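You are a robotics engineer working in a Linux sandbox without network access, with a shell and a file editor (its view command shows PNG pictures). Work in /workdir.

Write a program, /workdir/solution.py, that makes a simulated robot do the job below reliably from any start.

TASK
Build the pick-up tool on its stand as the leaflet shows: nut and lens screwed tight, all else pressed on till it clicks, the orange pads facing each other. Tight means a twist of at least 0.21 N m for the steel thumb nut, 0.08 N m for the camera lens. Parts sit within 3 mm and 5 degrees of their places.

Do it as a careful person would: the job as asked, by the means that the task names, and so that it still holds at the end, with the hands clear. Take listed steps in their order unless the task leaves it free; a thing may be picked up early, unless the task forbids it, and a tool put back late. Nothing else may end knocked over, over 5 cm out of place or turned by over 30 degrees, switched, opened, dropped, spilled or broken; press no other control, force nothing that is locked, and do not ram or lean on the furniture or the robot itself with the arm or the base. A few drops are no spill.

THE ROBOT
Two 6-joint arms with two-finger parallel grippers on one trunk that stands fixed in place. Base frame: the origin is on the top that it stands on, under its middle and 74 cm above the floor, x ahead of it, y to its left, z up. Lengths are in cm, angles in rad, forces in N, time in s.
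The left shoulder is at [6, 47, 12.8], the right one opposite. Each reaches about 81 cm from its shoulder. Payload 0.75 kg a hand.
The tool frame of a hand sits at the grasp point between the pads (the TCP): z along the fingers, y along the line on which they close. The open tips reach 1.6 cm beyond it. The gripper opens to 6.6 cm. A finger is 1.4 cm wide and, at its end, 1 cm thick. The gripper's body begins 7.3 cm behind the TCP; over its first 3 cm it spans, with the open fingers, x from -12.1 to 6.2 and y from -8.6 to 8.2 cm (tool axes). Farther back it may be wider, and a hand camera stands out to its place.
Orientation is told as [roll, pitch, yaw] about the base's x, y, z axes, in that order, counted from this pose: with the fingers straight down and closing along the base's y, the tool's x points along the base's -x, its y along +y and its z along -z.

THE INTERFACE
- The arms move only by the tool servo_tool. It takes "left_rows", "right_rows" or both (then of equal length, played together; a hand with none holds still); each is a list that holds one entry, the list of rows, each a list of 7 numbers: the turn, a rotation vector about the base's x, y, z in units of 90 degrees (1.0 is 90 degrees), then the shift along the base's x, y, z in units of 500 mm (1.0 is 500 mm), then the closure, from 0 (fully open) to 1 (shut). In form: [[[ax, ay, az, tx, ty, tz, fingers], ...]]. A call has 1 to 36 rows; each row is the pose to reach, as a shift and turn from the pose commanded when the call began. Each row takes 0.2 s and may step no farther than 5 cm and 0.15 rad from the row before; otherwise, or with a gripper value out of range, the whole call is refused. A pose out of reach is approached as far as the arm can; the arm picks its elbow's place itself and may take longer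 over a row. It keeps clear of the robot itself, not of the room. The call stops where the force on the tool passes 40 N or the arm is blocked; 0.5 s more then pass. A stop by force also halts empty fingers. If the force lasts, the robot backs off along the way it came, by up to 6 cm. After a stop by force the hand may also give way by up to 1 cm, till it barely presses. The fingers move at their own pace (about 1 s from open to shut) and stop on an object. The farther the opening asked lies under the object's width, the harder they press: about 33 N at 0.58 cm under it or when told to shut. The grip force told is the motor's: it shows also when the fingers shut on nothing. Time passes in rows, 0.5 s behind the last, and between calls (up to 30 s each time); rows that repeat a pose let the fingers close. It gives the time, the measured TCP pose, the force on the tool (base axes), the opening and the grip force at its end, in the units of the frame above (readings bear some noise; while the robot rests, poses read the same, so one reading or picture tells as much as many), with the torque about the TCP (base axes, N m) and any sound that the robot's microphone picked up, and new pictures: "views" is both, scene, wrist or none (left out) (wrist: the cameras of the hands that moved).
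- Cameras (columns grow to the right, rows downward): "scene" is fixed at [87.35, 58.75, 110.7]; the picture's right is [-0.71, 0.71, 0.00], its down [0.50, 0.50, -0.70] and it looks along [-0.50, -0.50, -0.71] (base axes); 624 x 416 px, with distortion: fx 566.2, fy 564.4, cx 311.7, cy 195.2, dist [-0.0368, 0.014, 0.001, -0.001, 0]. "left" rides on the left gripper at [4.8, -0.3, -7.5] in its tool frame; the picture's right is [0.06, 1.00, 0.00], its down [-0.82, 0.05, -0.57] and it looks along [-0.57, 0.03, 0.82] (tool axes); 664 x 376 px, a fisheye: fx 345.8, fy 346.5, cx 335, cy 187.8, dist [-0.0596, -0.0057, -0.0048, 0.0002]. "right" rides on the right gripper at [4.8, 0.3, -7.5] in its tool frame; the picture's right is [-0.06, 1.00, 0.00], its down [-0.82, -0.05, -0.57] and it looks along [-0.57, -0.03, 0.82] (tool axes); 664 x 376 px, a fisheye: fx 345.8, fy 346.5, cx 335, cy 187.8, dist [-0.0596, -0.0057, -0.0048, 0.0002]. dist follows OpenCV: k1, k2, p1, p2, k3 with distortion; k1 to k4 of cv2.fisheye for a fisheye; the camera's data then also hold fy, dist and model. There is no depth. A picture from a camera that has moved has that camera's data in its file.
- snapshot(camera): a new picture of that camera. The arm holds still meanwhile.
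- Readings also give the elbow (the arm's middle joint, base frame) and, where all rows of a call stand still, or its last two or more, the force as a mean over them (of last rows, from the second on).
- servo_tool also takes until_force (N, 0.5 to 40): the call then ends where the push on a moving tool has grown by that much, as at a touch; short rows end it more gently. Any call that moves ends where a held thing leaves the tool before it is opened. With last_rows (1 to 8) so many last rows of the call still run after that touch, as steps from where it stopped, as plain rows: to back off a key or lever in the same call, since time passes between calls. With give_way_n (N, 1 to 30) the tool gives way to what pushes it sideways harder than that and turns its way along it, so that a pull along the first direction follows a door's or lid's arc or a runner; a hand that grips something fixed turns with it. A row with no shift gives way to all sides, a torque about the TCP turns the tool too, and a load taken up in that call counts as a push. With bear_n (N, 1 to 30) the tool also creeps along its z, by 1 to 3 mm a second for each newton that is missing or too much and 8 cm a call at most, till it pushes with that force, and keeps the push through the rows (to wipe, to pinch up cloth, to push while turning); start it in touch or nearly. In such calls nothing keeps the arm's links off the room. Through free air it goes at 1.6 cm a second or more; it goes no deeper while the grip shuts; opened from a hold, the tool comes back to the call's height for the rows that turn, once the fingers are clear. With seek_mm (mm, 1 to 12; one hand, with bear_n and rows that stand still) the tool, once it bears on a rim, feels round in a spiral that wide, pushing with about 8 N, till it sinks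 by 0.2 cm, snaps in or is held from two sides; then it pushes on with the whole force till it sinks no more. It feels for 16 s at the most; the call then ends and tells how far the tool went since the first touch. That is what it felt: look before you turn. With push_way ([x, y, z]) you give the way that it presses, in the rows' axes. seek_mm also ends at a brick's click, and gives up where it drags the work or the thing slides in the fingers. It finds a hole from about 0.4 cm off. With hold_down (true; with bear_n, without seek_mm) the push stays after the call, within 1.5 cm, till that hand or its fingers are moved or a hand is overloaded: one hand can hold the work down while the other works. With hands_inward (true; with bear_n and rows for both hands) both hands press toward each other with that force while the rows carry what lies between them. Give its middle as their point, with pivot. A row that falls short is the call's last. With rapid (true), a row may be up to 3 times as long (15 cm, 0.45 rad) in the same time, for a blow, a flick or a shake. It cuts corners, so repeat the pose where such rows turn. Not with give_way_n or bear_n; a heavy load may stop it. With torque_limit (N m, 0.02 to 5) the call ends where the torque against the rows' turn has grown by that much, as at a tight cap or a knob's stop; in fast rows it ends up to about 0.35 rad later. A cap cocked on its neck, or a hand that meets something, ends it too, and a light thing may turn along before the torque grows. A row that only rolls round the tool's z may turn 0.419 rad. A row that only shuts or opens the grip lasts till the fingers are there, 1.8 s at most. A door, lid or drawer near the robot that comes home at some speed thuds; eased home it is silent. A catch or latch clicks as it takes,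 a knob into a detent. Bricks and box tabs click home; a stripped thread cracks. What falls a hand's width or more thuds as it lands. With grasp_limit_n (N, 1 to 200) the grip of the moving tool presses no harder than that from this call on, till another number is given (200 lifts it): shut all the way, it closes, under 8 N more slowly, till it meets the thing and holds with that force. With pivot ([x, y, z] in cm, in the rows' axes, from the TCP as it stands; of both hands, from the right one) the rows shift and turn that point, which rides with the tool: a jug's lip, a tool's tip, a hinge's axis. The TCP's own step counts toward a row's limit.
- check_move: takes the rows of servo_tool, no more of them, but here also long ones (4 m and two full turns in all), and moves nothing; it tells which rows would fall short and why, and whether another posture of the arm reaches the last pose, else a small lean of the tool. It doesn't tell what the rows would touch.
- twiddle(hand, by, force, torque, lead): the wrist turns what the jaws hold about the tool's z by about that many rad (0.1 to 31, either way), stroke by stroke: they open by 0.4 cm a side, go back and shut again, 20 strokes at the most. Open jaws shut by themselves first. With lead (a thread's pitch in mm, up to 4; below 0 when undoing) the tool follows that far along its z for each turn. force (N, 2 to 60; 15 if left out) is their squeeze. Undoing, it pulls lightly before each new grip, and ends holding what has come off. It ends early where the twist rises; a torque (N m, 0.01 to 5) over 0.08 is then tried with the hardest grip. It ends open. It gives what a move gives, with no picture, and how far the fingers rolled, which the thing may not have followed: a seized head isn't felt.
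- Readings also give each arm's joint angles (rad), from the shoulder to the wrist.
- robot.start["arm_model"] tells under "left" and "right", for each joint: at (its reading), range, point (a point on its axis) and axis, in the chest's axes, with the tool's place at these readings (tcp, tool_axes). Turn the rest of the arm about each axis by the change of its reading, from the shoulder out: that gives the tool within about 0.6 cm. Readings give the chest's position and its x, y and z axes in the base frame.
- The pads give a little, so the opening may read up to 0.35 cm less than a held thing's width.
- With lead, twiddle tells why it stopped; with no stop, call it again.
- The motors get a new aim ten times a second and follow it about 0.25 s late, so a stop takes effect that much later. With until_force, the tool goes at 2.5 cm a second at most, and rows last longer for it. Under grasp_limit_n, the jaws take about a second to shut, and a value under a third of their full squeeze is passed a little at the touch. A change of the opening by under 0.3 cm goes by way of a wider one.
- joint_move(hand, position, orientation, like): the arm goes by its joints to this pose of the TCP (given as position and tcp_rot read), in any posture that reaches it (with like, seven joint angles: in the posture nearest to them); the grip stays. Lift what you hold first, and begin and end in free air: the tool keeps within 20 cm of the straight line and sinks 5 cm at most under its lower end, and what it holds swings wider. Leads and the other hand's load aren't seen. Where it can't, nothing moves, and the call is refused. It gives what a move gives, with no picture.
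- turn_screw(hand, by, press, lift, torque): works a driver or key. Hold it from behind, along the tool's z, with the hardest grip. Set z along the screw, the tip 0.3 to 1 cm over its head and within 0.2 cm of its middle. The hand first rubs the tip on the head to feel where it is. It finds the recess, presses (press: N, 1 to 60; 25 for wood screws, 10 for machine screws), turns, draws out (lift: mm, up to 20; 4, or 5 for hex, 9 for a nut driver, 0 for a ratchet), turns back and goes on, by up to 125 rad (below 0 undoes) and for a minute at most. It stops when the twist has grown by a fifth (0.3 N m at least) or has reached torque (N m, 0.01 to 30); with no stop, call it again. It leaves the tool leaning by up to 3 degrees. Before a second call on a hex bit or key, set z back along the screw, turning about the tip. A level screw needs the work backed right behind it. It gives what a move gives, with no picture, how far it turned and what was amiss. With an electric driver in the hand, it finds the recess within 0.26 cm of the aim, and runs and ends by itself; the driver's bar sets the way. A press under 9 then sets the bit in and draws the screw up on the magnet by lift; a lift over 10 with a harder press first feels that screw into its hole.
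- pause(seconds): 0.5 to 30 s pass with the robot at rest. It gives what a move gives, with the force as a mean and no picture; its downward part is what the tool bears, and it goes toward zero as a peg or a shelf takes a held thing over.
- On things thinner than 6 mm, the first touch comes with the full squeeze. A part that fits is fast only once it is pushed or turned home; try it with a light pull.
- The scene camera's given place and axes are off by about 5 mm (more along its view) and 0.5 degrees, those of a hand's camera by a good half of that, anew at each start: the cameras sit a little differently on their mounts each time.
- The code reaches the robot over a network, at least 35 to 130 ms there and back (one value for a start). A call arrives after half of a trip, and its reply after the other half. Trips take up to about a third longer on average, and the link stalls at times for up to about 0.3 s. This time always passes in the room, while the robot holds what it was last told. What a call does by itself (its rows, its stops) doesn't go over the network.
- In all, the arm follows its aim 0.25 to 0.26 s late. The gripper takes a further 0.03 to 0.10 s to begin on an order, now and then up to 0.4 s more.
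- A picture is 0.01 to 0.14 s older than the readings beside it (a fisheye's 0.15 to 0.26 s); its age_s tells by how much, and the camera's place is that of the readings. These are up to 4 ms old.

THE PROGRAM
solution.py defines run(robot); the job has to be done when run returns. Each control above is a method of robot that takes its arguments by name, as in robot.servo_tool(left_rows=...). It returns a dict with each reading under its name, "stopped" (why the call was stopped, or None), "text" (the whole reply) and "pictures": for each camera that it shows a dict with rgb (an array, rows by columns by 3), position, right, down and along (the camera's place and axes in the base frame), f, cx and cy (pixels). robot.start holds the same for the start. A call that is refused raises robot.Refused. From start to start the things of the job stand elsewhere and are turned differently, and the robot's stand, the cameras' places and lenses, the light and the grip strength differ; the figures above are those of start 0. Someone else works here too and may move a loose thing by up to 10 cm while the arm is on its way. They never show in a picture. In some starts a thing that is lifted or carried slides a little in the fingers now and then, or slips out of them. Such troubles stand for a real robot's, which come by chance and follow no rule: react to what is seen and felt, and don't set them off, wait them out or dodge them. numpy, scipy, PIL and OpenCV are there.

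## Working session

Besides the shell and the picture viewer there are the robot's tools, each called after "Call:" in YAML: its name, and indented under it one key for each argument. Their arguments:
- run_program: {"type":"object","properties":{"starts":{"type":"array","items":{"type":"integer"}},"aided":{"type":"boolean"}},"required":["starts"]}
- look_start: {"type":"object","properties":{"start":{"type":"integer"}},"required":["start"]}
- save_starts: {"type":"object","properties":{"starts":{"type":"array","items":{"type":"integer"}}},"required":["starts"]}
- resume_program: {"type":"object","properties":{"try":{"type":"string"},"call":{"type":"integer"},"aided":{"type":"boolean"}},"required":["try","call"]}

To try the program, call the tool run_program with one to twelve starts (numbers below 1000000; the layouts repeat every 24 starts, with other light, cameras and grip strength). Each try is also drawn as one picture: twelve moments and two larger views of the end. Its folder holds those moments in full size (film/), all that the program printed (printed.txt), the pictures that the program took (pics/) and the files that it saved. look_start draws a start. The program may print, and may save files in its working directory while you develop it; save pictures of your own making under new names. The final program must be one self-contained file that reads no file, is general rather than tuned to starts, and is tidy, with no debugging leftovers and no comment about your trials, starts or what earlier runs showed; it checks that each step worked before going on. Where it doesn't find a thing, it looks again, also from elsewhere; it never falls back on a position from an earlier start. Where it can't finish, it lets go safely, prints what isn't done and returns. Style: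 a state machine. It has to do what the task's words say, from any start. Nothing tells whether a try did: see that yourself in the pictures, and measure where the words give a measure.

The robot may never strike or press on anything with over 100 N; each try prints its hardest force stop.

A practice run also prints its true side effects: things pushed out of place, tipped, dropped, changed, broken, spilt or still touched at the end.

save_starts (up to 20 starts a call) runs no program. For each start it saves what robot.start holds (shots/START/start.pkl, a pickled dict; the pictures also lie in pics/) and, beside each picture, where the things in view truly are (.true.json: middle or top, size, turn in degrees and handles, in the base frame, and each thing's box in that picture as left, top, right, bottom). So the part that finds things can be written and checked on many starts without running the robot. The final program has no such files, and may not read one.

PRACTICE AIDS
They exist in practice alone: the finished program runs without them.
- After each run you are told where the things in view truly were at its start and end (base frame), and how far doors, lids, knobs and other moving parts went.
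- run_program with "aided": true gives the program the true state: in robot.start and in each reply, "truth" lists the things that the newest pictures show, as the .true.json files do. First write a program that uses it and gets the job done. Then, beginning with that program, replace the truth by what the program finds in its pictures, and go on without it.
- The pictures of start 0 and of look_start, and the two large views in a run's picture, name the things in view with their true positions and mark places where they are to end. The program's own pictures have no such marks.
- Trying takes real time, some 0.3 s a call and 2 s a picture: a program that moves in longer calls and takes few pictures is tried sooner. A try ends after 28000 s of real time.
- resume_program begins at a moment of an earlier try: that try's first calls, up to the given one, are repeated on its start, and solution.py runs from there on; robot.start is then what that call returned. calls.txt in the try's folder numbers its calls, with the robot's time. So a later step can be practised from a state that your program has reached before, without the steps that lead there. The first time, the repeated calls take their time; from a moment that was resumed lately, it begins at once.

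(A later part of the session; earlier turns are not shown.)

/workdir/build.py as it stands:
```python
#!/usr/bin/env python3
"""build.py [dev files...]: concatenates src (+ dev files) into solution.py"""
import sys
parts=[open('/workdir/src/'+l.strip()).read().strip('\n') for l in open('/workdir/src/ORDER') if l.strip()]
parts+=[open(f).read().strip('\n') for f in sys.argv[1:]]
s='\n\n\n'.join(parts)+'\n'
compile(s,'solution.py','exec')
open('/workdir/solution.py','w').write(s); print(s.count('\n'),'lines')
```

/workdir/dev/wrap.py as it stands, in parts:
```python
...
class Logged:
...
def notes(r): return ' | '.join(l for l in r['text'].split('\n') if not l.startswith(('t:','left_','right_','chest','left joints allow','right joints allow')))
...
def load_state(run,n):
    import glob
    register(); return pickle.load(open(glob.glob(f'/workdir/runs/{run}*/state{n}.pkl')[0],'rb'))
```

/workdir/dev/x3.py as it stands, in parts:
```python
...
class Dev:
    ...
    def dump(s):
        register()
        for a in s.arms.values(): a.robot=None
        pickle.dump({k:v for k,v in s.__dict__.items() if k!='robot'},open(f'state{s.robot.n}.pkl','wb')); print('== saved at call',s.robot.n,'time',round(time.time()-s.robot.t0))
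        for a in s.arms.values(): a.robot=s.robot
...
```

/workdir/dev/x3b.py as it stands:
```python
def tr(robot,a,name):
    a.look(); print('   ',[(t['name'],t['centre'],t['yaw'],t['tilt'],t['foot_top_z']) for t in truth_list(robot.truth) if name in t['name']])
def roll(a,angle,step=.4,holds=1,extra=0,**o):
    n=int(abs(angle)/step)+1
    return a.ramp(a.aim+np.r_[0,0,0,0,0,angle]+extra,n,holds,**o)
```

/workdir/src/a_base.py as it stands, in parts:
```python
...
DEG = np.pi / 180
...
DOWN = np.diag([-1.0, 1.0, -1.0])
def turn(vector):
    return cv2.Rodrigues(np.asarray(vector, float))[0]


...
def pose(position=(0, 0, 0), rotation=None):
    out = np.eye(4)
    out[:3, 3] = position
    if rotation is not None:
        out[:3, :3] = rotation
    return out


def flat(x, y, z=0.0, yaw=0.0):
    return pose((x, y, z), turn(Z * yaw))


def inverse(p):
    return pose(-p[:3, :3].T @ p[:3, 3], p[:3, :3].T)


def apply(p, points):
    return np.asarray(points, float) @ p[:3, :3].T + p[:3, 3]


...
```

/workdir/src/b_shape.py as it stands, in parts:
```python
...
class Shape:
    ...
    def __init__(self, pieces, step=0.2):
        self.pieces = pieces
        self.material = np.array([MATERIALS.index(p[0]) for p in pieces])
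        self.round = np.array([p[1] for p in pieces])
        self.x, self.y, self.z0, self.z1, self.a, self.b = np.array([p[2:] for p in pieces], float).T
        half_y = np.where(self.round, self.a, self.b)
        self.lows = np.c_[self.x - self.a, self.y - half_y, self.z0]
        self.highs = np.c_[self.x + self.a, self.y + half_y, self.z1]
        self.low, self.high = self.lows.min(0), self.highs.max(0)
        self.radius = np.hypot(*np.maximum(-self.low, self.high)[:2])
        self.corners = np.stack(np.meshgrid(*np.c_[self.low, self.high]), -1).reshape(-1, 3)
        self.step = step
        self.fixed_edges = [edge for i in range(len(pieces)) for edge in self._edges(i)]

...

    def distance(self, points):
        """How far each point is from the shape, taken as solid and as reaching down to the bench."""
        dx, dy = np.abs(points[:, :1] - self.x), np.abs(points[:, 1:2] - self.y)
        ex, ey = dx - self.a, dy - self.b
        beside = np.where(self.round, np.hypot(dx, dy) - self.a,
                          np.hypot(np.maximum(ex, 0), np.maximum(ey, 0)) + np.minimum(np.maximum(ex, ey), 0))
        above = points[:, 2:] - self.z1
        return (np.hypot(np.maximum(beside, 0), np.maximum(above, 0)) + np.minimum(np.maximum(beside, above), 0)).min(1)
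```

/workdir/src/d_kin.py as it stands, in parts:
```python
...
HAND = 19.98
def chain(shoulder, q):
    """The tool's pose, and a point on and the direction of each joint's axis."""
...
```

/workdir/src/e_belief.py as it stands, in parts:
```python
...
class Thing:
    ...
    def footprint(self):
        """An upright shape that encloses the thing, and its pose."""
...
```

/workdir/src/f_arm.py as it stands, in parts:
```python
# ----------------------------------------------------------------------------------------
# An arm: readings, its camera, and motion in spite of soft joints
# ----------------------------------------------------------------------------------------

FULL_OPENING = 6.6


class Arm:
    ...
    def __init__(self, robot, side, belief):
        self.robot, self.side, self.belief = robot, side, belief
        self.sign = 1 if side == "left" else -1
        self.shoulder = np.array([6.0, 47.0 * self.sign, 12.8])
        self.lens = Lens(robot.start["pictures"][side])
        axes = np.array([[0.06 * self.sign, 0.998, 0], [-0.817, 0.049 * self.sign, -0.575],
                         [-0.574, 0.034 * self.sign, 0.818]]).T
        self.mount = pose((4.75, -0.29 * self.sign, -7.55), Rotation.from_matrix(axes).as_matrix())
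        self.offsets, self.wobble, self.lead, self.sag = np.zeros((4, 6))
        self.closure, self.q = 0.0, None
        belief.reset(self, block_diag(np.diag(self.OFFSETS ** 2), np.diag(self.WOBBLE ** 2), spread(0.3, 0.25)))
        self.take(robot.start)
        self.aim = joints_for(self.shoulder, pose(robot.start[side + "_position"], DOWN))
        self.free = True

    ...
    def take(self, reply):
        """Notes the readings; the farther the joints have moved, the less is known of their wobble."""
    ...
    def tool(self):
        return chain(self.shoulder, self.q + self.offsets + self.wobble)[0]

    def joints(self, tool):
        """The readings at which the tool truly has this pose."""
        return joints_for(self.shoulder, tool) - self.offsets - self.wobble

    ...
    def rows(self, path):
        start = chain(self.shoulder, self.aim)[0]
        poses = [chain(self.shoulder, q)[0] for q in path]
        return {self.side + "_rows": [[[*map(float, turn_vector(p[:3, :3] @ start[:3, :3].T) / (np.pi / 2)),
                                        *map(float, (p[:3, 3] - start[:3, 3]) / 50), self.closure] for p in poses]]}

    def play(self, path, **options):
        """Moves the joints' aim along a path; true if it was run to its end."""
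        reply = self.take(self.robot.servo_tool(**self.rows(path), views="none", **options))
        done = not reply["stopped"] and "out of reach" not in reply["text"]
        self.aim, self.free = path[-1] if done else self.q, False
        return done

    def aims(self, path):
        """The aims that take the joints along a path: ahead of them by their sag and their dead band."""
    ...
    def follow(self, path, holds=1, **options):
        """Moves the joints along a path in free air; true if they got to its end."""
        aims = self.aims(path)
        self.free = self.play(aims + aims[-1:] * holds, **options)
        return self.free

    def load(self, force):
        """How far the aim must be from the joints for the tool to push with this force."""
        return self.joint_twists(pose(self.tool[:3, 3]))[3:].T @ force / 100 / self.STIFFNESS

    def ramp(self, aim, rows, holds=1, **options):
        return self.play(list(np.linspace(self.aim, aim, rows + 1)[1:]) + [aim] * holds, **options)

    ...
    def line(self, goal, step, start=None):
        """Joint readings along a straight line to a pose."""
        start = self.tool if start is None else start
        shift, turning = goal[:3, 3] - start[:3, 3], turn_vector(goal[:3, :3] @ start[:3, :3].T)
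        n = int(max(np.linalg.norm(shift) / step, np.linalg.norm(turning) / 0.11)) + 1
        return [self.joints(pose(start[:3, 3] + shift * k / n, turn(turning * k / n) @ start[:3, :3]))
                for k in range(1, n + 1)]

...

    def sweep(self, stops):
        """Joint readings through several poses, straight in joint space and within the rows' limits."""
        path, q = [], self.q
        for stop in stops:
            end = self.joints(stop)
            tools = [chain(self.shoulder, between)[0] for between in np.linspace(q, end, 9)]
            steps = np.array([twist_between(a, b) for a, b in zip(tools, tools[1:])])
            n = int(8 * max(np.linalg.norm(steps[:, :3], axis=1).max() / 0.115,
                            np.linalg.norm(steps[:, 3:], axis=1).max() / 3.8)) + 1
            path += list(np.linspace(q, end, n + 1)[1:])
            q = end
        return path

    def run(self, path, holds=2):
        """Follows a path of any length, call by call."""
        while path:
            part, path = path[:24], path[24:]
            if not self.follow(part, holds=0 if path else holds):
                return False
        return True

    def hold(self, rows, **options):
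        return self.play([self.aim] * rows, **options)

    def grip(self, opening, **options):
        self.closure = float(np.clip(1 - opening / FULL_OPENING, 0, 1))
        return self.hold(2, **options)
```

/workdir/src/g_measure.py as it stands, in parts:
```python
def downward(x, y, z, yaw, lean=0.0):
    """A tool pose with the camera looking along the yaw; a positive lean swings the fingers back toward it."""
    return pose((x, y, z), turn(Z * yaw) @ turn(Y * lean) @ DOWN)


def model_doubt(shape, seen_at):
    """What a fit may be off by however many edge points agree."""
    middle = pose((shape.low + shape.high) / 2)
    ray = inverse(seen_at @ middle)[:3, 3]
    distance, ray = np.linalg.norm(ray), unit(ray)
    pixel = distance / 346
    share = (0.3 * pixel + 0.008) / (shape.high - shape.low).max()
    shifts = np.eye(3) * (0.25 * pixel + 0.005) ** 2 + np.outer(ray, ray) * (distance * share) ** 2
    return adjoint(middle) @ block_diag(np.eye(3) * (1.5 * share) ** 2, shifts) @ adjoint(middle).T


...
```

Call:
resume_program:
  try: "020_start2"
  call: 126
  aided: true

```text
start 2: the program ran to its end; ended at 284 s after 61 calls; force stops 0; side effects: none; picture: runs/021_start2/film.png
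truly, at the start (base frame, cm): adapter plate middle [4.2, 18.1, 1.2], turned -98.0 degrees; steel thumb nut middle [34.8, -1.5, 1.0], turned 118.0 degrees; red air coupling middle [36.9, -11.4, 1.3], turned 116.0 degrees; blue air coupling middle [27.9, 16.1, 1.3], turned 130.0 degrees; black camera middle [41.3, 19.1, 2.5], turned -55.0 degrees; camera lens middle [27.8, 5.3, 1.8], turned -47.0 degrees; ring light middle [16.6, 23.7, 0.8], turned -102.0 degrees; white diffuser middle [19.2, 13.9, 0.6], turned -22.0 degrees; gripper body middle [1.0, -15.8, 2.0], turned 166.0 degrees; vacuum block middle [24.9, -1.9, 3.1], turned 93.0 degrees; gripper finger middle [25.2, -39.0, 2.2], turned 92.0 degrees; suction cup middle [9.3, -34.0, 1.0], turned -90.0 degrees; gripper finger middle [12.2, -22.7, 2.2], turned -109.0 degrees; suction cup middle [36.0, -40.1, 1.0], turned 149.0 degrees; leaflet middle [50.8, -7.9, 13.3], turned -88.0 degrees; finger rest middle [14.2, -31.0, 0.7], turned -90.0 degrees
truly, at the end (base frame, cm): adapter plate middle [12.6, -6.0, 5.5], turned -88.0 degrees; steel thumb nut middle [12.7, -6.0, 7.8], turned 130.0 degrees; red air coupling middle [36.9, -11.4, 1.3], turned 116.0 degrees; blue air coupling middle [27.9, 16.1, 1.3], turned 130.0 degrees; black camera middle [41.3, 19.1, 2.5], turned -55.0 degrees; camera lens middle [27.8, 5.3, 1.8], turned -47.0 degrees; ring light middle [16.6, 23.7, 0.8], turned -102.0 degrees; white diffuser middle [19.2, 13.9, 0.6], turned -22.0 degrees; gripper body middle [1.0, -15.8, 2.0], turned 166.0 degrees; vacuum block middle [24.9, -1.9, 3.1], turned 93.0 degrees; gripper finger middle [25.2, -39.0, 2.2], turned 92.0 degrees; suction cup middle [9.3, -34.0, 1.0], turned -90.0 degrees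; gripper finger middle [12.2, -22.7, 2.2], turned -109.0 degrees; suction cup middle [36.0, -40.1, 1.0], turned 149.0 degrees; finger rest middle [14.2, -31.0, 0.7], turned -90.0 degrees; leaflet middle [50.8, -7.9, 13.3], turned -88.0 degrees
[ 0.83  2.31 24.03 -0.22 -1.43 -0.09] F [  1.5 -13.4  -2.1] T [0.11, 0.04, 0.03] w 2.62 
        lag [  1.5 -34.  -12.8   1.8   1.8  -1.5] -1.34
  over #128 t=201.6 [-0.3   1.22 15.6  -0.07 -0.29 -0.03] F [-0.3 -3.5  2.9] T [0.13, -0.06, 0.14] w 2.62 
        lag [  5.5  -7.1 -17.4  -2.9  11.2   2.2] -1.34
  down #129 t=204.2 [-0.41  0.48  6.16 -0.04  0.07  0.11] F [  2.  -10.3   7.8] T [0.22, 0.1, -0.15] w 2.62 
        lag [ 1.  -8.2 -5.2 -1.7  0.7 -3.2] -1.34
    [('steel thumb nut', [12.7, -6.0, 8.3], -137.0, 0, [7.3, 9.2])]
  open #131 t=205.5 [-0.49  0.38  5.35  0.03  0.15  0.34] F [-0.9  3.7  2.6] T [-0.08, -0.08, -0.13] w 3.95 
        lag [ 1.1 -9.9 -4.9 -2.   0.1  0.9] -1.34
  see 132 stan:0.00 plat:0.58 nut:0.56
  truth [('steel thumb nut', [12.7, -6.0, 8.3], -137.0, 0, [7.3, 9.2])]
[12.64 -5.93  7.34]
== saved at call 133 time 17
roll 211.5 [12.69 -5.92  9.09] [ -1.3 -26.2  -3.9  -1.4   5.6   9.2] 2.72 [0.17, -0.06, 0.14] [  1.9 -17.    2.3] 
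    [('steel thumb nut', [12.7, -6.0, 8.2], 52.0, 0, [7.3, 9.2])]
roll 220.0 [12.66 -5.92  9.3 ] [ -1.2 -21.   -6.   -0.2   7.1  10.3] 2.71 [0.07, 0.12, 0.15] [-0.1 -2.7  0.1] 
    [('steel thumb nut', [12.7, -6.0, 8.2], -119.0, 0, [7.2, 9.1])]
roll 228.7 [12.58 -5.97  9.37] [ -0.4 -21.2  -3.3   1.3   6.    8.9] 2.66 [0.19, 0.2, 0.16] [  1.1 -13.9   2.8] 
    [('steel thumb nut', [12.7, -6.0, 8.1], 71.0, 0, [7.2, 9.1])]
roll 237.3 [12.63 -5.96  9.21] [ -0.6 -23.9  -3.9  -0.1   7.   11.8] 2.67 [0.13, 0.15, 0.16] [ 1.2 -8.2  0.4] 
    [('steel thumb nut', [12.7, -6.0, 8.1], -100.0, 0, [7.1, 9.0])]
roll 245.8 [12.65 -5.95  9.22] [ -1.4 -19.7 -11.3   0.8  14.5   7.8] 2.73 [0.2, 0.05, 0.18] [  2.3 -18.4   4.4] 
    [('steel thumb nut', [12.7, -6.0, 8.0], 89.0, 0, [7.1, 9.0])]
roll 254.5 [12.57 -5.99  9.2 ] [ -0.5 -19.  -13.2   2.2  18.1   9.5] 2.67 [0.26, 0.22, 0.14] [  2.5 -21.    1.3] 
    [('steel thumb nut', [12.7, -6.0, 8.0], -79.0, 0, [7.0, 8.9])]
roll 262.9 [12.61 -5.93  9.46] [ -0.4 -17.5  -7.2  -0.    8.1  14.1] 2.67 [0.08, 0.0, 0.15] [ 0.4 -6.6  0.7] 
    [('steel thumb nut', [12.7, -6.0, 7.9], 109.0, 0, [7.0, 8.9])]
roll 271.2 [12.63 -5.93  9.51] [ -1.  -17.3  -5.8   0.7   6.6   6.4] 2.71 [-0.08, -0.02, 0.17] [ 0.   0.7 -0.1] 
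    [('steel thumb nut', [12.7, -6.0, 7.9], -62.0, 0, [6.9, 8.8])]
roll 279.6 [12.66 -5.93  9.48] [ -1.5 -16.8  -7.8   0.7   9.    4.9] 2.66 [0.21, 0.03, 0.14] [  0.  -13.1   2.8] 
    [('steel thumb nut', [12.7, -6.0, 7.8], 130.0, 0, [6.9, 8.8])]
== saved at call 187 time 126
```

```bash
cd /workdir && cut -c1-150 runs/021_start2/printed.txt | head -18
```

```text
  see 127 nut:0.71 SLID [-0.76 -0.04 -3.93] [-0.37 -0.8  -0.05] stan:0.00 plat:0.64
  truth [('steel thumb nut', [12.7, -6.2, 10.0], -137.0, 2, [9.0, 11.0])]
  seen #127 t=198.7 [ 0.83  2.31 24.03 -0.22 -1.43 -0.09] F [  1.5 -13.4  -2.1] T [0.11, 0.04, 0.03] w 2.62 
        lag [  1.5 -34.  -12.8   1.8   1.8  -1.5] -1.34
  over #128 t=201.6 [-0.3   1.22 15.6  -0.07 -0.29 -0.03] F [-0.3 -3.5  2.9] T [0.13, -0.06, 0.14] w 2.62 
        lag [  5.5  -7.1 -17.4  -2.9  11.2   2.2] -1.34
  down #129 t=204.2 [-0.41  0.48  6.16 -0.04  0.07  0.11] F [  2.  -10.3   7.8] T [0.22, 0.1, -0.15] w 2.62 
        lag [ 1.  -8.2 -5.2 -1.7  0.7 -3.2] -1.34
    [('steel thumb nut', [12.7, -6.0, 8.3], -137.0, 0, [7.3, 9.2])]
  open #131 t=205.5 [-0.49  0.38  5.35  0.03  0.15  0.34] F [-0.9  3.7  2.6] T [-0.08, -0.08, -0.13] w 3.95 
        lag [ 1.1 -9.9 -4.9 -2.   0.1  0.9] -1.34
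  see 132 stan:0.00 plat:0.58 nut:0.56
  truth [('steel thumb nut', [12.7, -6.0, 8.3], -137.0, 0, [7.3, 9.2])]
[12.64 -5.93  7.34]
== saved at call 133 time 17
roll 211.5 [12.69 -5.92  9.09] [ -1.3 -26.2  -3.9  -1.4   5.6   9.2] 2.72 [0.17, -0.06, 0.14] [  1.9 -17.    2.3] 
    [('steel thumb nut', [12.7, -6.0, 8.2], 52.0, 0, [7.3, 9.2])]
roll 220.0 [12.66 -5.92  9.3 ] [ -1.2 -21.   -6.   -0.2   7.1  10.3] 2.71 [0.07, 0.12, 0.15] [-0.1 -2.7  0.1] 
```

```bash
cd /workdir
cat > dev/x3a.py <<'EOF'
def run(robot):
    robot=Logged(robot,187); s=Dev(robot,load_state('021',187))
    a=s.arms['left']
    base=a.aim.copy()
    def stroke(g,ang=3.0,step=.4):
        a.grip(0,grasp_limit_n=g)
        roll(a,ang,step,extra=a.load(-Z*3),holds=2); print('roll',g,a.reply['t'],a.tool[:3,3],((a.aim-a.q)*1e3).round(1),a.opening,a.reply['left_grasp_force'],a.reply['left_torque'],notes(a.reply))
        a.hold(5); print('     ',((a.aim-a.q)*1e3).round(1),a.reply['left_torque'])
        a.ramp(np.r_[base[:5],a.q[5]],1,0); a.grip(3.9); tr(robot,a,'nut'); roll(a,base[5]-a.aim[5])
    for g in (8,8,8,8,8): stroke(g)
    s.dump()
    for g in (12,16,22,200): stroke(g,1.0,.2)
EOF
python3 build.py dev/wrap.py dev/x3.py dev/x3b.py dev/x3a.py
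```

```text
1003 lines
```

Call:
resume_program:
  try: "021_start2"
  call: 187
  aided: true

```text
start 2: the program ran to its end; ended at 373 s after 63 calls; force stops 0; side effects: none; picture: runs/022_start2/film.png
truly, at the start (base frame, cm): adapter plate middle [4.2, 18.1, 1.2], turned -98.0 degrees; steel thumb nut middle [34.8, -1.5, 1.0], turned 118.0 degrees; red air coupling middle [36.9, -11.4, 1.3], turned 116.0 degrees; blue air coupling middle [27.9, 16.1, 1.3], turned 130.0 degrees; black camera middle [41.3, 19.1, 2.5], turned -55.0 degrees; camera lens middle [27.8, 5.3, 1.8], turned -47.0 degrees; ring light middle [16.6, 23.7, 0.8], turned -102.0 degrees; white diffuser middle [19.2, 13.9, 0.6], turned -22.0 degrees; gripper body middle [1.0, -15.8, 2.0], turned 166.0 degrees; vacuum block middle [24.9, -1.9, 3.1], turned 93.0 degrees; gripper finger middle [25.2, -39.0, 2.2], turned 92.0 degrees; suction cup middle [9.3, -34.0, 1.0], turned -90.0 degrees; gripper finger middle [12.2, -22.7, 2.2], turned -109.0 degrees; suction cup middle [36.0, -40.1, 1.0], turned 149.0 degrees; leaflet middle [50.8, -7.9, 13.3], turned -88.0 degrees; finger rest middle [14.2, -31.0, 0.7], turned -90.0 degrees
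truly, at the end (base frame, cm): adapter plate middle [12.6, -6.0, 5.5], turned -88.0 degrees; steel thumb nut middle [12.7, -6.0, 7.6], turned 177.0 degrees; red air coupling middle [36.9, -11.4, 1.3], turned 116.0 degrees; blue air coupling middle [27.9, 16.1, 1.3], turned 130.0 degrees; black camera middle [41.3, 19.1, 2.5], turned -55.0 degrees; camera lens middle [27.8, 5.3, 1.8], turned -47.0 degrees; ring light middle [16.6, 23.7, 0.8], turned -102.0 degrees; white diffuser middle [19.2, 13.9, 0.6], turned -22.0 degrees; gripper body middle [1.0, -15.8, 2.0], turned 166.0 degrees; vacuum block middle [24.9, -1.9, 3.1], turned 93.0 degrees; gripper finger middle [25.2, -39.0, 2.2], turned 92.0 degrees; suction cup middle [9.3, -34.0, 1.0], turned -90.0 degrees; gripper finger middle [12.2, -22.7, 2.2], turned -109.0 degrees; suction cup middle [36.0, -40.1, 1.0], turned 149.0 degrees; finger rest middle [14.2, -31.0, 0.7], turned -90.0 degrees; leaflet middle [50.8, -7.9, 13.3], turned -88.0 degrees
roll 8 288.3 [12.65 -5.94  9.65] [ -0.9 -17.6  -5.4  -0.5   5.    8.7] 2.74 7.1 [0.14, 0.05, 0.17] 
      [ -0.9 -17.6  -5.4  -0.5   5.    8.7] [0.11, 0.1, 0.17]
    [('steel thumb nut', [12.7, -6.0, 7.8], -42.0, 0, [6.8, 8.7])]
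roll 8 298.7 [12.75 -5.89  9.71] [ -2.7 -17.6  -3.5  -1.    1.   14. ] 2.67 9.1 [-0.08, 0.02, 0.15] 
      [ -2.7 -18.   -2.7  -1.    0.7  14. ] [-0.16, 0.0, 0.16]
    [('steel thumb nut', [12.7, -6.0, 7.7], 162.0, 0, [6.8, 8.7])]
roll 8 309.0 [12.66 -5.93  9.49] [ -1.5 -17.7 -10.7   0.7  10.7  12.9] 2.71 8.6 [0.14, 0.0, 0.15] 
      [ -1.5 -17.7 -10.6   0.7  10.6  10.9] [0.16, 0.01, 0.15]
    [('steel thumb nut', [12.7, -6.0, 7.7], -10.0, 0, [6.7, 8.6])]
roll 8 320.0 [12.69 -5.9   9.74] [ -1.3 -15.9  -5.5  -1.5   3.1   8.4] 2.74 6.2 [-0.18, -0.13, 0.21] 
      [ -1.5 -17.7  -2.3  -1.1  -0.2   6.2] [-0.15, -0.16, 0.14]
    [('steel thumb nut', [12.7, -6.0, 7.7], -163.0, 0, [6.7, 8.6])]
roll 8 330.3 [12.73 -5.88  9.66] [ -2.4 -17.3  -5.7  -1.    2.9  12.3] 2.7 6.7 [0.14, 0.01, 0.12] 
      [ -2.2 -15.5  -8.8  -1.5   6.1  11.5] [0.13, 0.0, 0.13]
    [('steel thumb nut', [12.7, -6.0, 7.7], -169.0, 0, [6.7, 8.6])]
== saved at call 222 time 83
roll 12 341.2 [12.61 -5.89  9.68] [ -0.6 -15.7  -7.9   0.3   4.8   9.2] 2.71 9.8 [0.14, 0.06, 0.21] 
      [ -1.1 -14.6  -9.8   1.9   6.9   8.5] [0.16, 0.03, 0.24]
    [('steel thumb nut', [12.7, -6.0, 7.7], -169.0, 0, [6.7, 8.6])]
roll 16 350.1 [12.66 -5.93  9.65] [ -1.3 -14.5 -10.9   0.2  10.4  15.4] 2.68 13.6 [0.13, 0.05, 0.29] 
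      [ -1.3 -14.1 -11.6   0.1  10.6  13.4] [0.06, 0.03, 0.22]
    [('steel thumb nut', [12.7, -6.0, 7.7], -171.0, 0, [6.7, 8.6])]
roll 22 358.8 [12.59 -5.88  9.69] [ -0.3 -13.8 -10.9   0.5   7.3   9.4] 2.67 17.7 [0.12, 0.02, 0.28] 
      [ -0.5 -13.9 -10.8   0.5   7.3   9.2] [0.12, 0.01, 0.22]
    [('steel thumb nut', [12.7, -6.0, 7.6], -173.0, 0, [6.7, 8.6])]
roll 200 367.3 [12.65 -5.92  9.59] [ -1.9 -16.4  -9.6   2.2   8.6  16.7] 2.7 33.3 [0.15, 0.08, 0.28] 
      [ -1.9 -16.5  -9.5   2.1   8.5  14.7] [0.17, 0.04, 0.26]
    [('steel thumb nut', [12.7, -6.0, 7.6], 177.0, 0, [6.7, 8.6])]
```

```bash
cd /workdir && cut -c1-190 runs/022_start2/printed.txt | head -8
```

```text
roll 8 288.3 [12.65 -5.94  9.65] [ -0.9 -17.6  -5.4  -0.5   5.    8.7] 2.74 7.1 [0.14, 0.05, 0.17] 
      [ -0.9 -17.6  -5.4  -0.5   5.    8.7] [0.11, 0.1, 0.17]
    [('steel thumb nut', [12.7, -6.0, 7.8], -42.0, 0, [6.8, 8.7])]
roll 8 298.7 [12.75 -5.89  9.71] [ -2.7 -17.6  -3.5  -1.    1.   14. ] 2.67 9.1 [-0.08, 0.02, 0.15] 
      [ -2.7 -18.   -2.7  -1.    0.7  14. ] [-0.16, 0.0, 0.16]
    [('steel thumb nut', [12.7, -6.0, 7.7], 162.0, 0, [6.8, 8.7])]
roll 8 309.0 [12.66 -5.93  9.49] [ -1.5 -17.7 -10.7   0.7  10.7  12.9] 2.71 8.6 [0.14, 0.0, 0.15] 
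      [ -1.5 -17.7 -10.6   0.7  10.6  10.9] [0.16, 0.01, 0.15]
```

```bash
cd /workdir && cat > dev/x3a.py <<'EOF'
def run(robot):
    robot=Logged(robot,222); s=Dev(robot,load_state('022',222))
    a=s.arms['left']
    base=a.aim.copy()
    a.grip(0,grasp_limit_n=200)
    for tq in (.1,.15,.2,.25,.3,.4,.5,.7):
        q0=a.q[5]
        roll(a,.4,.04,holds=0,torque_limit=tq); print('roll',tq,a.reply['t'],'turned',round(a.q[5]-q0,3),a.tool[:3,3],((a.aim-a.q)*1e3).round(1),a.opening,a.reply['left_grasp_force'],a.reply['left_torque'],notes(a.reply))
        a.ramp(np.r_[base[:5],a.q[5]],1,1); tr(robot,a,'nut')
    a.take(robot.twiddle(hand='left',by=1,force=15,torque=.25,lead=1.0)); print(a.reply['text'][-200:]); tr(robot,a,'nut')
EOF
python3 build.py dev/wrap.py dev/x3.py dev/x3b.py dev/x3a.py
```

```text
1001 lines
```

Call:
resume_program:
  try: "022_start2"
  call: 222
  aided: true

```text
start 2: the program ran to its end; ended at 376 s after 27 calls; force stops 0; side effects: none; picture: runs/023_start2/film.png
truly, at the start (base frame, cm): adapter plate middle [4.2, 18.1, 1.2], turned -98.0 degrees; steel thumb nut middle [34.8, -1.5, 1.0], turned 118.0 degrees; red air coupling middle [36.9, -11.4, 1.3], turned 116.0 degrees; blue air coupling middle [27.9, 16.1, 1.3], turned 130.0 degrees; black camera middle [41.3, 19.1, 2.5], turned -55.0 degrees; camera lens middle [27.8, 5.3, 1.8], turned -47.0 degrees; ring light middle [16.6, 23.7, 0.8], turned -102.0 degrees; white diffuser middle [19.2, 13.9, 0.6], turned -22.0 degrees; gripper body middle [1.0, -15.8, 2.0], turned 166.0 degrees; vacuum block middle [24.9, -1.9, 3.1], turned 93.0 degrees; gripper finger middle [25.2, -39.0, 2.2], turned 92.0 degrees; suction cup middle [9.3, -34.0,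 1.0], turned -90.0 degrees; gripper finger middle [12.2, -22.7, 2.2], turned -109.0 degrees; suction cup middle [36.0, -40.1, 1.0], turned 149.0 degrees; leaflet middle [50.8, -7.9, 13.3], turned -88.0 degrees; finger rest middle [14.2, -31.0, 0.7], turned -90.0 degrees
truly, at the end (base frame, cm): adapter plate middle [12.6, -6.0, 5.5], turned -88.0 degrees; steel thumb nut middle [12.7, -6.0, 7.6], turned 176.0 degrees; red air coupling middle [36.9, -11.4, 1.3], turned 116.0 degrees; blue air coupling middle [27.9, 16.1, 1.3], turned 130.0 degrees; black camera middle [41.3, 19.1, 2.5], turned -55.0 degrees; camera lens middle [27.8, 5.3, 1.8], turned -47.0 degrees; ring light middle [16.6, 23.7, 0.8], turned -102.0 degrees; white diffuser middle [19.2, 13.9, 0.6], turned -22.0 degrees; gripper body middle [1.0, -15.8, 2.0], turned 166.0 degrees; vacuum block middle [24.9, -1.9, 3.1], turned 93.0 degrees; gripper finger middle [25.2, -39.0, 2.2], turned 92.0 degrees; suction cup middle [9.3, -34.0, 1.0], turned -90.0 degrees; gripper finger middle [12.2, -22.7, 2.2], turned -109.0 degrees; suction cup middle [36.0, -40.1, 1.0], turned 149.0 degrees; finger rest middle [14.2, -31.0, 0.7], turned -90.0 degrees; leaflet middle [50.8, -7.9, 13.3], turned -88.0 degrees
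roll 0.1 338.1 turned 0.02 [12.77 -5.9   9.68] [0. 0. 0. 0. 0. 0.] 2.67 33.0 [-0.04, -0.01, -0.2] stopped in row 3 (left hand): the torque grew by the amount asked; the commanded pose is now the measured one
    [('steel thumb nut', [12.7, -6.0, 7.7], -172.0, 0, [6.7, 8.6])]
roll 0.15 340.4 turned 0.027 [12.76 -5.9   9.68] [0. 0. 0. 0. 0. 0.] 2.66 33.4 [-0.15, -0.05, -0.15] stopped in row 3 (left hand): the torque grew by the amount asked; the commanded pose is now the measured one
    [('steel thumb nut', [12.7, -6.0, 7.6], -175.0, 0, [6.7, 8.6])]
roll 0.2 342.6 turned 0.033 [12.76 -5.91  9.69] [0. 0. 0. 0. 0. 0.] 2.66 33.5 [-0.13, 0.01, -0.18] stopped in row 3 (left hand): the torque grew by the amount asked; the commanded pose is now the measured one
    [('steel thumb nut', [12.7, -6.0, 7.6], -178.0, 0, [6.7, 8.6])]
roll 0.25 344.9 turned 0.035 [12.76 -5.91  9.69] [0. 0. 0. 0. 0. 0.] 2.66 33.3 [-0.1, -0.04, -0.24] stopped in row 3 (left hand): the torque grew by the amount asked; the commanded pose is now the measured one
    [('steel thumb nut', [12.7, -6.0, 7.6], 180.0, 0, [6.7, 8.6])]
roll 0.3 347.2 turned 0.035 [12.76 -5.92  9.7 ] [0. 0. 0. 0. 0. 0.] 2.66 33.0 [-0.12, -0.07, -0.21] stopped in row 4 (left hand): the torque grew by the amount asked; the commanded pose is now the measured one
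    [('steel thumb nut', [12.7, -6.0, 7.6], 178.0, 0, [6.7, 8.6])]
roll 0.4 351.4 turned 0.389 [12.66 -5.94  9.77] [ -5.4 -24.4  -3.9  10.9  -1.4  13.2] 2.65 32.9 [-0.07, -0.08, 0.19] 
    [('steel thumb nut', [12.7, -6.0, 7.6], 177.0, 0, [6.7, 8.6])]
roll 0.5 356.7 turned 0.382 [12.63 -5.91  9.96] [ -8.  -25.7   4.5  19.3 -12.1  15.4] 2.69 33.0 [-0.15, -0.06, 0.29] 
    [('steel thumb nut', [12.7, -6.0, 7.6], 176.0, 0, [6.7, 8.6])]
roll 0.7 360.9 turned 0.382 [12.48 -5.68 10.04] [ -8.9 -25.8   7.2  27.3 -27.8  13.5] 2.68 32.8 [0.04, 0.03, 0.4] 
    [('steel thumb nut', [12.7, -6.0, 7.6], 176.0, 0, [6.7, 8.6])]
42.6]
chest position: [0.02, -0.01, 12.79]
chest axes: [[1.0, 0.0, 0.0], [0.0, 1.0, 0.0], [0.0, 0.0, 1.0]]
fingers rolled: 0.436
strokes: 2
stopped: the twist at the wrist rose to the torque asked for
    [('steel thumb nut', [12.7, -6.0, 7.6], 176.0, 0, [6.7, 8.6])]
```

```bash
cd /workdir
python3 - <<'EOF'
s=open('src/b_shape.py').read()
s=s.replace('''    def distance(self, points):
        """How far each point is from the shape, taken as solid and as reaching down to the bench."""''','''    def distance(self, points, stretch=1):
        """How far each point is from the shape, taken as reaching down to the bench; heights count stretched."""''')
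s=s.replace("above = points[:, 2:] - self.z1\n","above = (points[:, 2:] - self.z1) * stretch\n")
open('src/b_shape.py','w').write(s)
s=open('src/f_arm.py').read()
s=s.replace('''    def run(self, path, holds=2):''','''    def can_follow(self, path):
        few = [path[k] for k in np.unique(np.linspace(0, len(path) - 1, 30).astype(int))]
        try:
            return "every row is in reach" in self.robot.check_move(**self.rows(few))["text"]
        except self.robot.Refused:
            return False

    def run(self, path, holds=2):''')
s=s.replace('''    def sweep(self, stops):
        """Joint readings through several poses, straight in joint space and within the rows' limits."""
        path, q = [], self.q
''','''    def sweep(self, stops, q):
        """Joint readings from q through several poses, straight in joint space and within the rows' limits."""
        path = []
''')
s=s.replace("        self.closure, self.q = 0.0, None\n","        self.closure, self.q, self.held = 0.0, None, None\n")
s=s.replace('''        aims = self.aims(path)
        self.free = self.play(aims + aims[-1:] * holds, **options)
        return self.free
''','''        aims = self.aims(path)
        self.free = self.play(aims + aims[-1:] * holds, **options)
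        return self.free
''')
s=s.replace('''        reply = self.take(self.robot.servo_tool(**self.rows(path), views="none", **options))
        done = not reply["stopped"] and "out of reach" not in reply["text"]
        self.aim, self.free = path[-1] if done else self.q, False
        return done
''','''        for first in range(0, len(path), MOST_ROWS):
            part = path[first:first + MOST_ROWS]
            reply = self.take(self.robot.servo_tool(**self.rows(part), views="none", **options))
            self.aim, self.free = part[-1], False
            if reply["stopped"] or "out of reach" in reply["text"]:
                self.aim = self.q
                return False
        return True
''')
a=s.index('    def run(self, path'); b=s.index('    def hold(')
s=s[:a]+s[b:]
s=s.replace("FULL_OPENING = 6.6\n","FULL_OPENING = 6.6\nMOST_ROWS = 36\n")
s=s.replace('''        self.closure = float(np.clip(1 - opening / FULL_OPENING, 0, 1))
        return self.hold(2, **options)''','''        self.set_jaws(opening)
        return self.hold(2, **options)

    def set_jaws(self, opening):
        """Sets the opening that the next rows ask for."""
        self.closure = float(np.clip(1 - opening / FULL_OPENING, 0, 1))''')
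s=s.replace('''        return self.play([self.aim] * rows, **options)''','''        free = self.free
        done = self.play([self.aim] * rows, **options)
        self.free = free and done
        return done''')
open('src/f_arm.py','w').write(s)
EOF
cat > src/h_plan.py <<'EOF'
# ----------------------------------------------------------------------------------------
# Room for the hand, reach, routes and the choice of grips
# ----------------------------------------------------------------------------------------

TIP = 1.5
JOINT_LOW = np.array([-2.95, -1.75, 0.25, -2.9, 0.2, -2.9])
JOINT_HIGH = np.array([2.95, 1.18, 3.05, 2.9, 2.14, 2.9])
ROUND = np.arange(24) * 15 * DEG
HALVES, QUARTERS = ROUND[::12], ROUND[::6]

# How a part is gripped (height of the fingertips on it, width, yaws of the hand), the turns that leave it
# looking the same, and how far above its seat it first meets its counterpart.
Handling = namedtuple("Handling", "tips width yaws turns entry")
HANDLING = {
    "plate": Handling(1.05, 3.8, ROUND, [0.0], 3.7),
    "nut": Handling(0.6, 2.75, ROUND, ROUND, 1.2),
    "blue coupling": Handling(0.9, 1.39, ROUND, ROUND, 0.9),
    "red coupling": Handling(0.9, 1.39, ROUND, ROUND, 0.9),
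    "vacuum block": Handling(1.0, 1.8, HALVES, HALVES, 0.6),
    "gripper body": Handling(1.8, 2.6, HALVES, HALVES, 0.6),
    "camera": Handling(2.2, 4.0, QUARTERS, QUARTERS, 0.6),
    "lens": Handling(0.85, 3.87, ROUND, ROUND, 0.83),
    "cup": Handling(0.5, 1.82, ROUND, ROUND, 0.7),
    "finger": Handling(2.2, 1.38, HALVES, [0.0], 0.8),
    "ring light": Handling(0.25, 5.78, ROUND, ROUND, 1.5),
    "diffuser": Handling(0.25, 5.77, ROUND, ROUND, 0.7),
}


def downward(x, y, z, yaw, lean=0.0):
    """A tool pose with the camera looking along the yaw; a positive lean swings the fingers back toward it."""
    return pose((x, y, z), turn(Z * yaw) @ turn(Y * lean) @ DOWN)


def raised(p, height):
    return flat(0, 0, height) @ p


def jaw_points(opening):
    points = []
    for z in (TIP, 0.9, 0.0, -1.2, -2.4, -3.6, -4.8, -6.0):
        up = TIP - z
        thickness = max(1.0, 0.3 + 0.33 * up) if z > -3.6 else 3.4
        xs = np.linspace(min(-0.7, -0.1 - 0.17 * up), 0.9 + (0.24 if z > -3.6 else 0.32) * up, 4)
        points += [(x, side * (opening / 2 + y), z) for x in xs for y in np.linspace(0, thickness, 3) for side in (-1, 1)]
    return np.array(points)


BODY_POINTS = np.array([(x, y, z) for z in (-7.3, -11.0) for x in np.linspace(-12.1, 6.2, 9)
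                        for y in np.linspace(-8.6, 8.6, 9) if abs(y) < 3.5 or abs(x) < 4]
                       + [(x, y, z) for z in (-15, -20) for x in (-3.5, 3.5) for y in (-3.5, 3.5)])


def room(points, things, stretch=1):
    """The least distance between the points and the things."""
    least = 9.0
    middle = (points.min(0) + points.max(0))[:2] / 2
    radius = np.linalg.norm(points[:, :2] - middle, axis=1).max()
    lowest = points[:, 2].min()
    for thing in things:
        shape, at = thing.footprint()
        if np.linalg.norm(at[:2, 3] - middle) < radius + shape.radius + 4 and lowest < at[2, 3] + shape.high[2] + 4:
            least = min(least, shape.distance(apply(inverse(at), points), stretch).min())
    return least


def strain(arm, tool):
    """A cost for the joints' nearness to their ends; infinite beyond them."""
    q = arm.joints(tool)
    margin = np.minimum(q - JOINT_LOW, JOINT_HIGH - q)
    if margin.min() < 0:
        return np.inf
    return np.maximum(0, 1 - margin / (0.3, 0.1, 0.8, 0.3, 0.15, 0.8)) ** 2 @ (1, 1, 4, 1, 1, 1)


def hand_cost(arm, tool, opening, things):
    """A cost for a pose of the hand among the things; infinite where it cannot be."""
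    cost = strain(arm, tool)
    if cost == np.inf:
        return cost
    body = apply(tool, BODY_POINTS)
    jaw_room = room(apply(tool, jaw_points(opening)), things, 3)
    body_room = min(room(body, things), body[:, 2].min())
    if jaw_room < 0.05 or body_room < 0.3:
        return np.inf
    return cost + 6 * max(0, 1 - jaw_room / 0.9) ** 2 + 4 * max(0, 1 - body_room / 3) ** 2


def within_reach(arm, tool):
    """The pose, drawn toward the shoulder if the arm would be stretched there."""
    wrist = tool[:3, 3] - tool[:3, 2] * HAND - arm.shoulder
    allowed = np.sqrt(max(58.8 ** 2 - wrist[2] ** 2, 1.0))
    return flat(*wrist[:2] * min(0, allowed / np.hypot(*wrist[:2]) - 1)) @ tool


def route(arm, goal, things):
    """Joint readings that take the hand and what it holds over the things to a pose; None if there is no way."""
    points = np.vstack([jaw_points(arm.opening)[::5], BODY_POINTS])
    if arm.held:
        points = np.vstack([points, apply(arm.held.at, arm.held.shape.hull)])

    def clearance(tool):
        placed = apply(tool, points)
        return min(room(placed, things), placed[:, 2].min())

    start = arm.tool
    needed = min(2.5, clearance(start) - 0.1, clearance(goal) - 0.1)
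    for detour in (None, (24, 22), (24, 36)):
        for height in (0, 10, 14, 18, 22, 27):
            stops = [raised(p, max(0, height - p[2, 3])) for p in (start, goal)]
            if detour:
                middle = chain(arm.shoulder, (arm.q + arm.joints(goal)) / 2)[0]
                stops.insert(1, pose((detour[0], detour[1] * arm.sign, max(height, 10)), middle[:3, :3]))
            stops = [within_reach(arm, stop) for stop in stops]
            across = arm.sweep(stops[1:], arm.joints(stops[0]))
            least = min(2.5, clearance(stops[0]) - 0.1, clearance(stops[-1]) - 0.1) if height > 20 else 2.5
            if any(clearance(arm.tool_at(q)) < least for q in across + [arm.joints(stops[0])]):
                continue
            up, down = arm.line(stops[0], 3.0), arm.line(goal, 3.0, stops[-1])
            if all(clearance(arm.tool_at(q)) >= needed for q in up + down):
                return up + across + down
    return None
EOF
python3 - <<'EOF'
s=open('/workdir/src/g_measure.py').read()
a=s.index('def downward'); b=s.index('def model_doubt')
s='''# ----------------------------------------------------------------------------------------
# Measuring with a hand's camera
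# ----------------------------------------------------------------------------------------


'''+s[b:]
open('/workdir/src/g_measure.py','w').write(s)
s=open('/workdir/src/a_base.py').read()
s="from collections import namedtuple\n\n"+s
open('/workdir/src/a_base.py','w').write(s)
s=open('/workdir/src/b_shape.py').read()
s=s.replace("        self.step = step\n","        self.hull = np.stack(np.meshgrid(*(np.linspace(*ends, int(np.ptp(ends) / 2) + 2)\n                                           for ends in np.c_[self.low, self.high])), -1).reshape(-1, 3)\n        self.step = step\n")
open('/workdir/src/b_shape.py','w').write(s)
s=open('/workdir/src/f_arm.py').read()
s=s.replace('''        return chain(self.shoulder, self.q + self.offsets + self.wobble)[0]

''','''        return self.tool_at(self.q)

    def tool_at(self, q):
        return chain(self.shoulder, q + self.offsets + self.wobble)[0]

''')
open('/workdir/src/f_arm.py','w').write(s)
EOF
cat src/f_arm.py | sed -n 60,160p
```

```text
        return joints_for(self.shoulder, tool) - self.offsets - self.wobble

    def joint_twists(self, frame):
        """How the tool moves with each joint, as twists in the axes of a frame."""
        _, points, axes = chain(self.shoulder, self.q + self.offsets + self.wobble)
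        return adjoint(inverse(frame)) @ np.c_[axes, np.cross(points, axes)].T

    def sight(self, thing):
        """The thing's pose as the camera should see it, and how that depends on what the belief holds."""
        if thing.holder is self:
            seen_at, by_joints = inverse(self.mount) @ thing.at, np.zeros((6, 6))
        else:
            seen_at, by_joints = inverse(self.tool @ self.mount) @ thing.at, self.joint_twists(thing.at)
        return seen_at, {thing: np.eye(6), self: -np.hstack([by_joints, by_joints, adjoint(inverse(seen_at))])}

    def look(self):
        picture = self.robot.snapshot(camera=self.side)["pictures"][self.side]
        return View(picture, self.lens, self.mount, self.opening)

    def rows(self, path):
        start = chain(self.shoulder, self.aim)[0]
        poses = [chain(self.shoulder, q)[0] for q in path]
        return {self.side + "_rows": [[[*map(float, turn_vector(p[:3, :3] @ start[:3, :3].T) / (np.pi / 2)),
                                        *map(float, (p[:3, 3] - start[:3, 3]) / 50), self.closure] for p in poses]]}

    def play(self, path, **options):
        """Moves the joints' aim along a path; true if it was run to its end."""
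        for first in range(0, len(path), MOST_ROWS):
            part = path[first:first + MOST_ROWS]
            reply = self.take(self.robot.servo_tool(**self.rows(part), views="none", **options))
            self.aim, self.free = part[-1], False
            if reply["stopped"] or "out of reach" in reply["text"]:
                self.aim = self.q
                return False
        return True

    def aims(self, path):
        """The aims that take the joints along a path: ahead of them by their sag and their dead band."""
        if self.free:
            self.sag = self.aim - self.q - self.lead
        aims = []
        for before, q in zip([self.q] + path, path):
            self.lead = np.clip(self.lead + 3 * (q - before), -self.DEAD_BAND, self.DEAD_BAND)
            aims.append(q + self.lead + self.sag)
        return aims

    def follow(self, path, holds=1, **options):
        """Moves the joints along a path in free air; true if they got to its end."""
        aims = self.aims(path)
        self.free = self.play(aims + aims[-1:] * holds, **options)
        return self.free

    def load(self, force):
        """How far the aim must be from the joints for the tool to push with this force."""
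        return self.joint_twists(pose(self.tool[:3, 3]))[3:].T @ force / 100 / self.STIFFNESS

    def ramp(self, aim, rows, holds=1, **options):
        return self.play(list(np.linspace(self.aim, aim, rows + 1)[1:]) + [aim] * holds, **options)

    def reset_aim(self):
        """Makes the aim known again by naming a pose outright."""
        goal = chain(self.shoulder, self.q + self.sag)[0]
        angles = Rotation.from_matrix(goal[:3, :3] @ DOWN).as_euler("xyz")
        aim = self.q + self.sag
        self.take(self.robot.joint_move(hand=self.side, position=goal[:3, 3].tolist(), orientation=angles.tolist()))
        self.aim, self.free = aim, False

    def line(self, goal, step, start=None):
        """Joint readings along a straight line to a pose."""
        start = self.tool if start is None else start
        shift, turning = goal[:3, 3] - start[:3, 3], turn_vector(goal[:3, :3] @ start[:3, :3].T)
        n = int(max(np.linalg.norm(shift) / step, np.linalg.norm(turning) / 0.11)) + 1
        return [self.joints(pose(start[:3, 3] + shift * k / n, turn(turning * k / n) @ start[:3, :3]))
                for k in range(1, n + 1)]

    def glide(self, goal, step=3.0, **options):
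        return self.follow(self.line(goal, step), **options)

    def sweep(self, stops, q):
        """Joint readings from q through several poses, straight in joint space and within the rows' limits."""
        path = []
        for stop in stops:
            end = self.joints(stop)
            tools = [chain(self.shoulder, between)[0] for between in np.linspace(q, end, 9)]
            steps = np.array([twist_between(a, b) for a, b in zip(tools, tools[1:])])
            n = int(8 * max(np.linalg.norm(steps[:, :3], axis=1).max() / 0.115,
                            np.linalg.norm(steps[:, 3:], axis=1).max() / 3.8)) + 1
            path += list(np.linspace(q, end, n + 1)[1:])
            q = end
        return path

    def can_follow(self, path):
        few = [path[k] for k in np.unique(np.linspace(0, len(path) - 1, 30).astype(int))]
        try:
            return "every row is in reach" in self.robot.check_move(**self.rows(few))["text"]
        except self.robot.Refused:
            return False

    def hold(self, rows, **options):
        free = self.free
        done = self.play([self.aim] * rows, **options)
```

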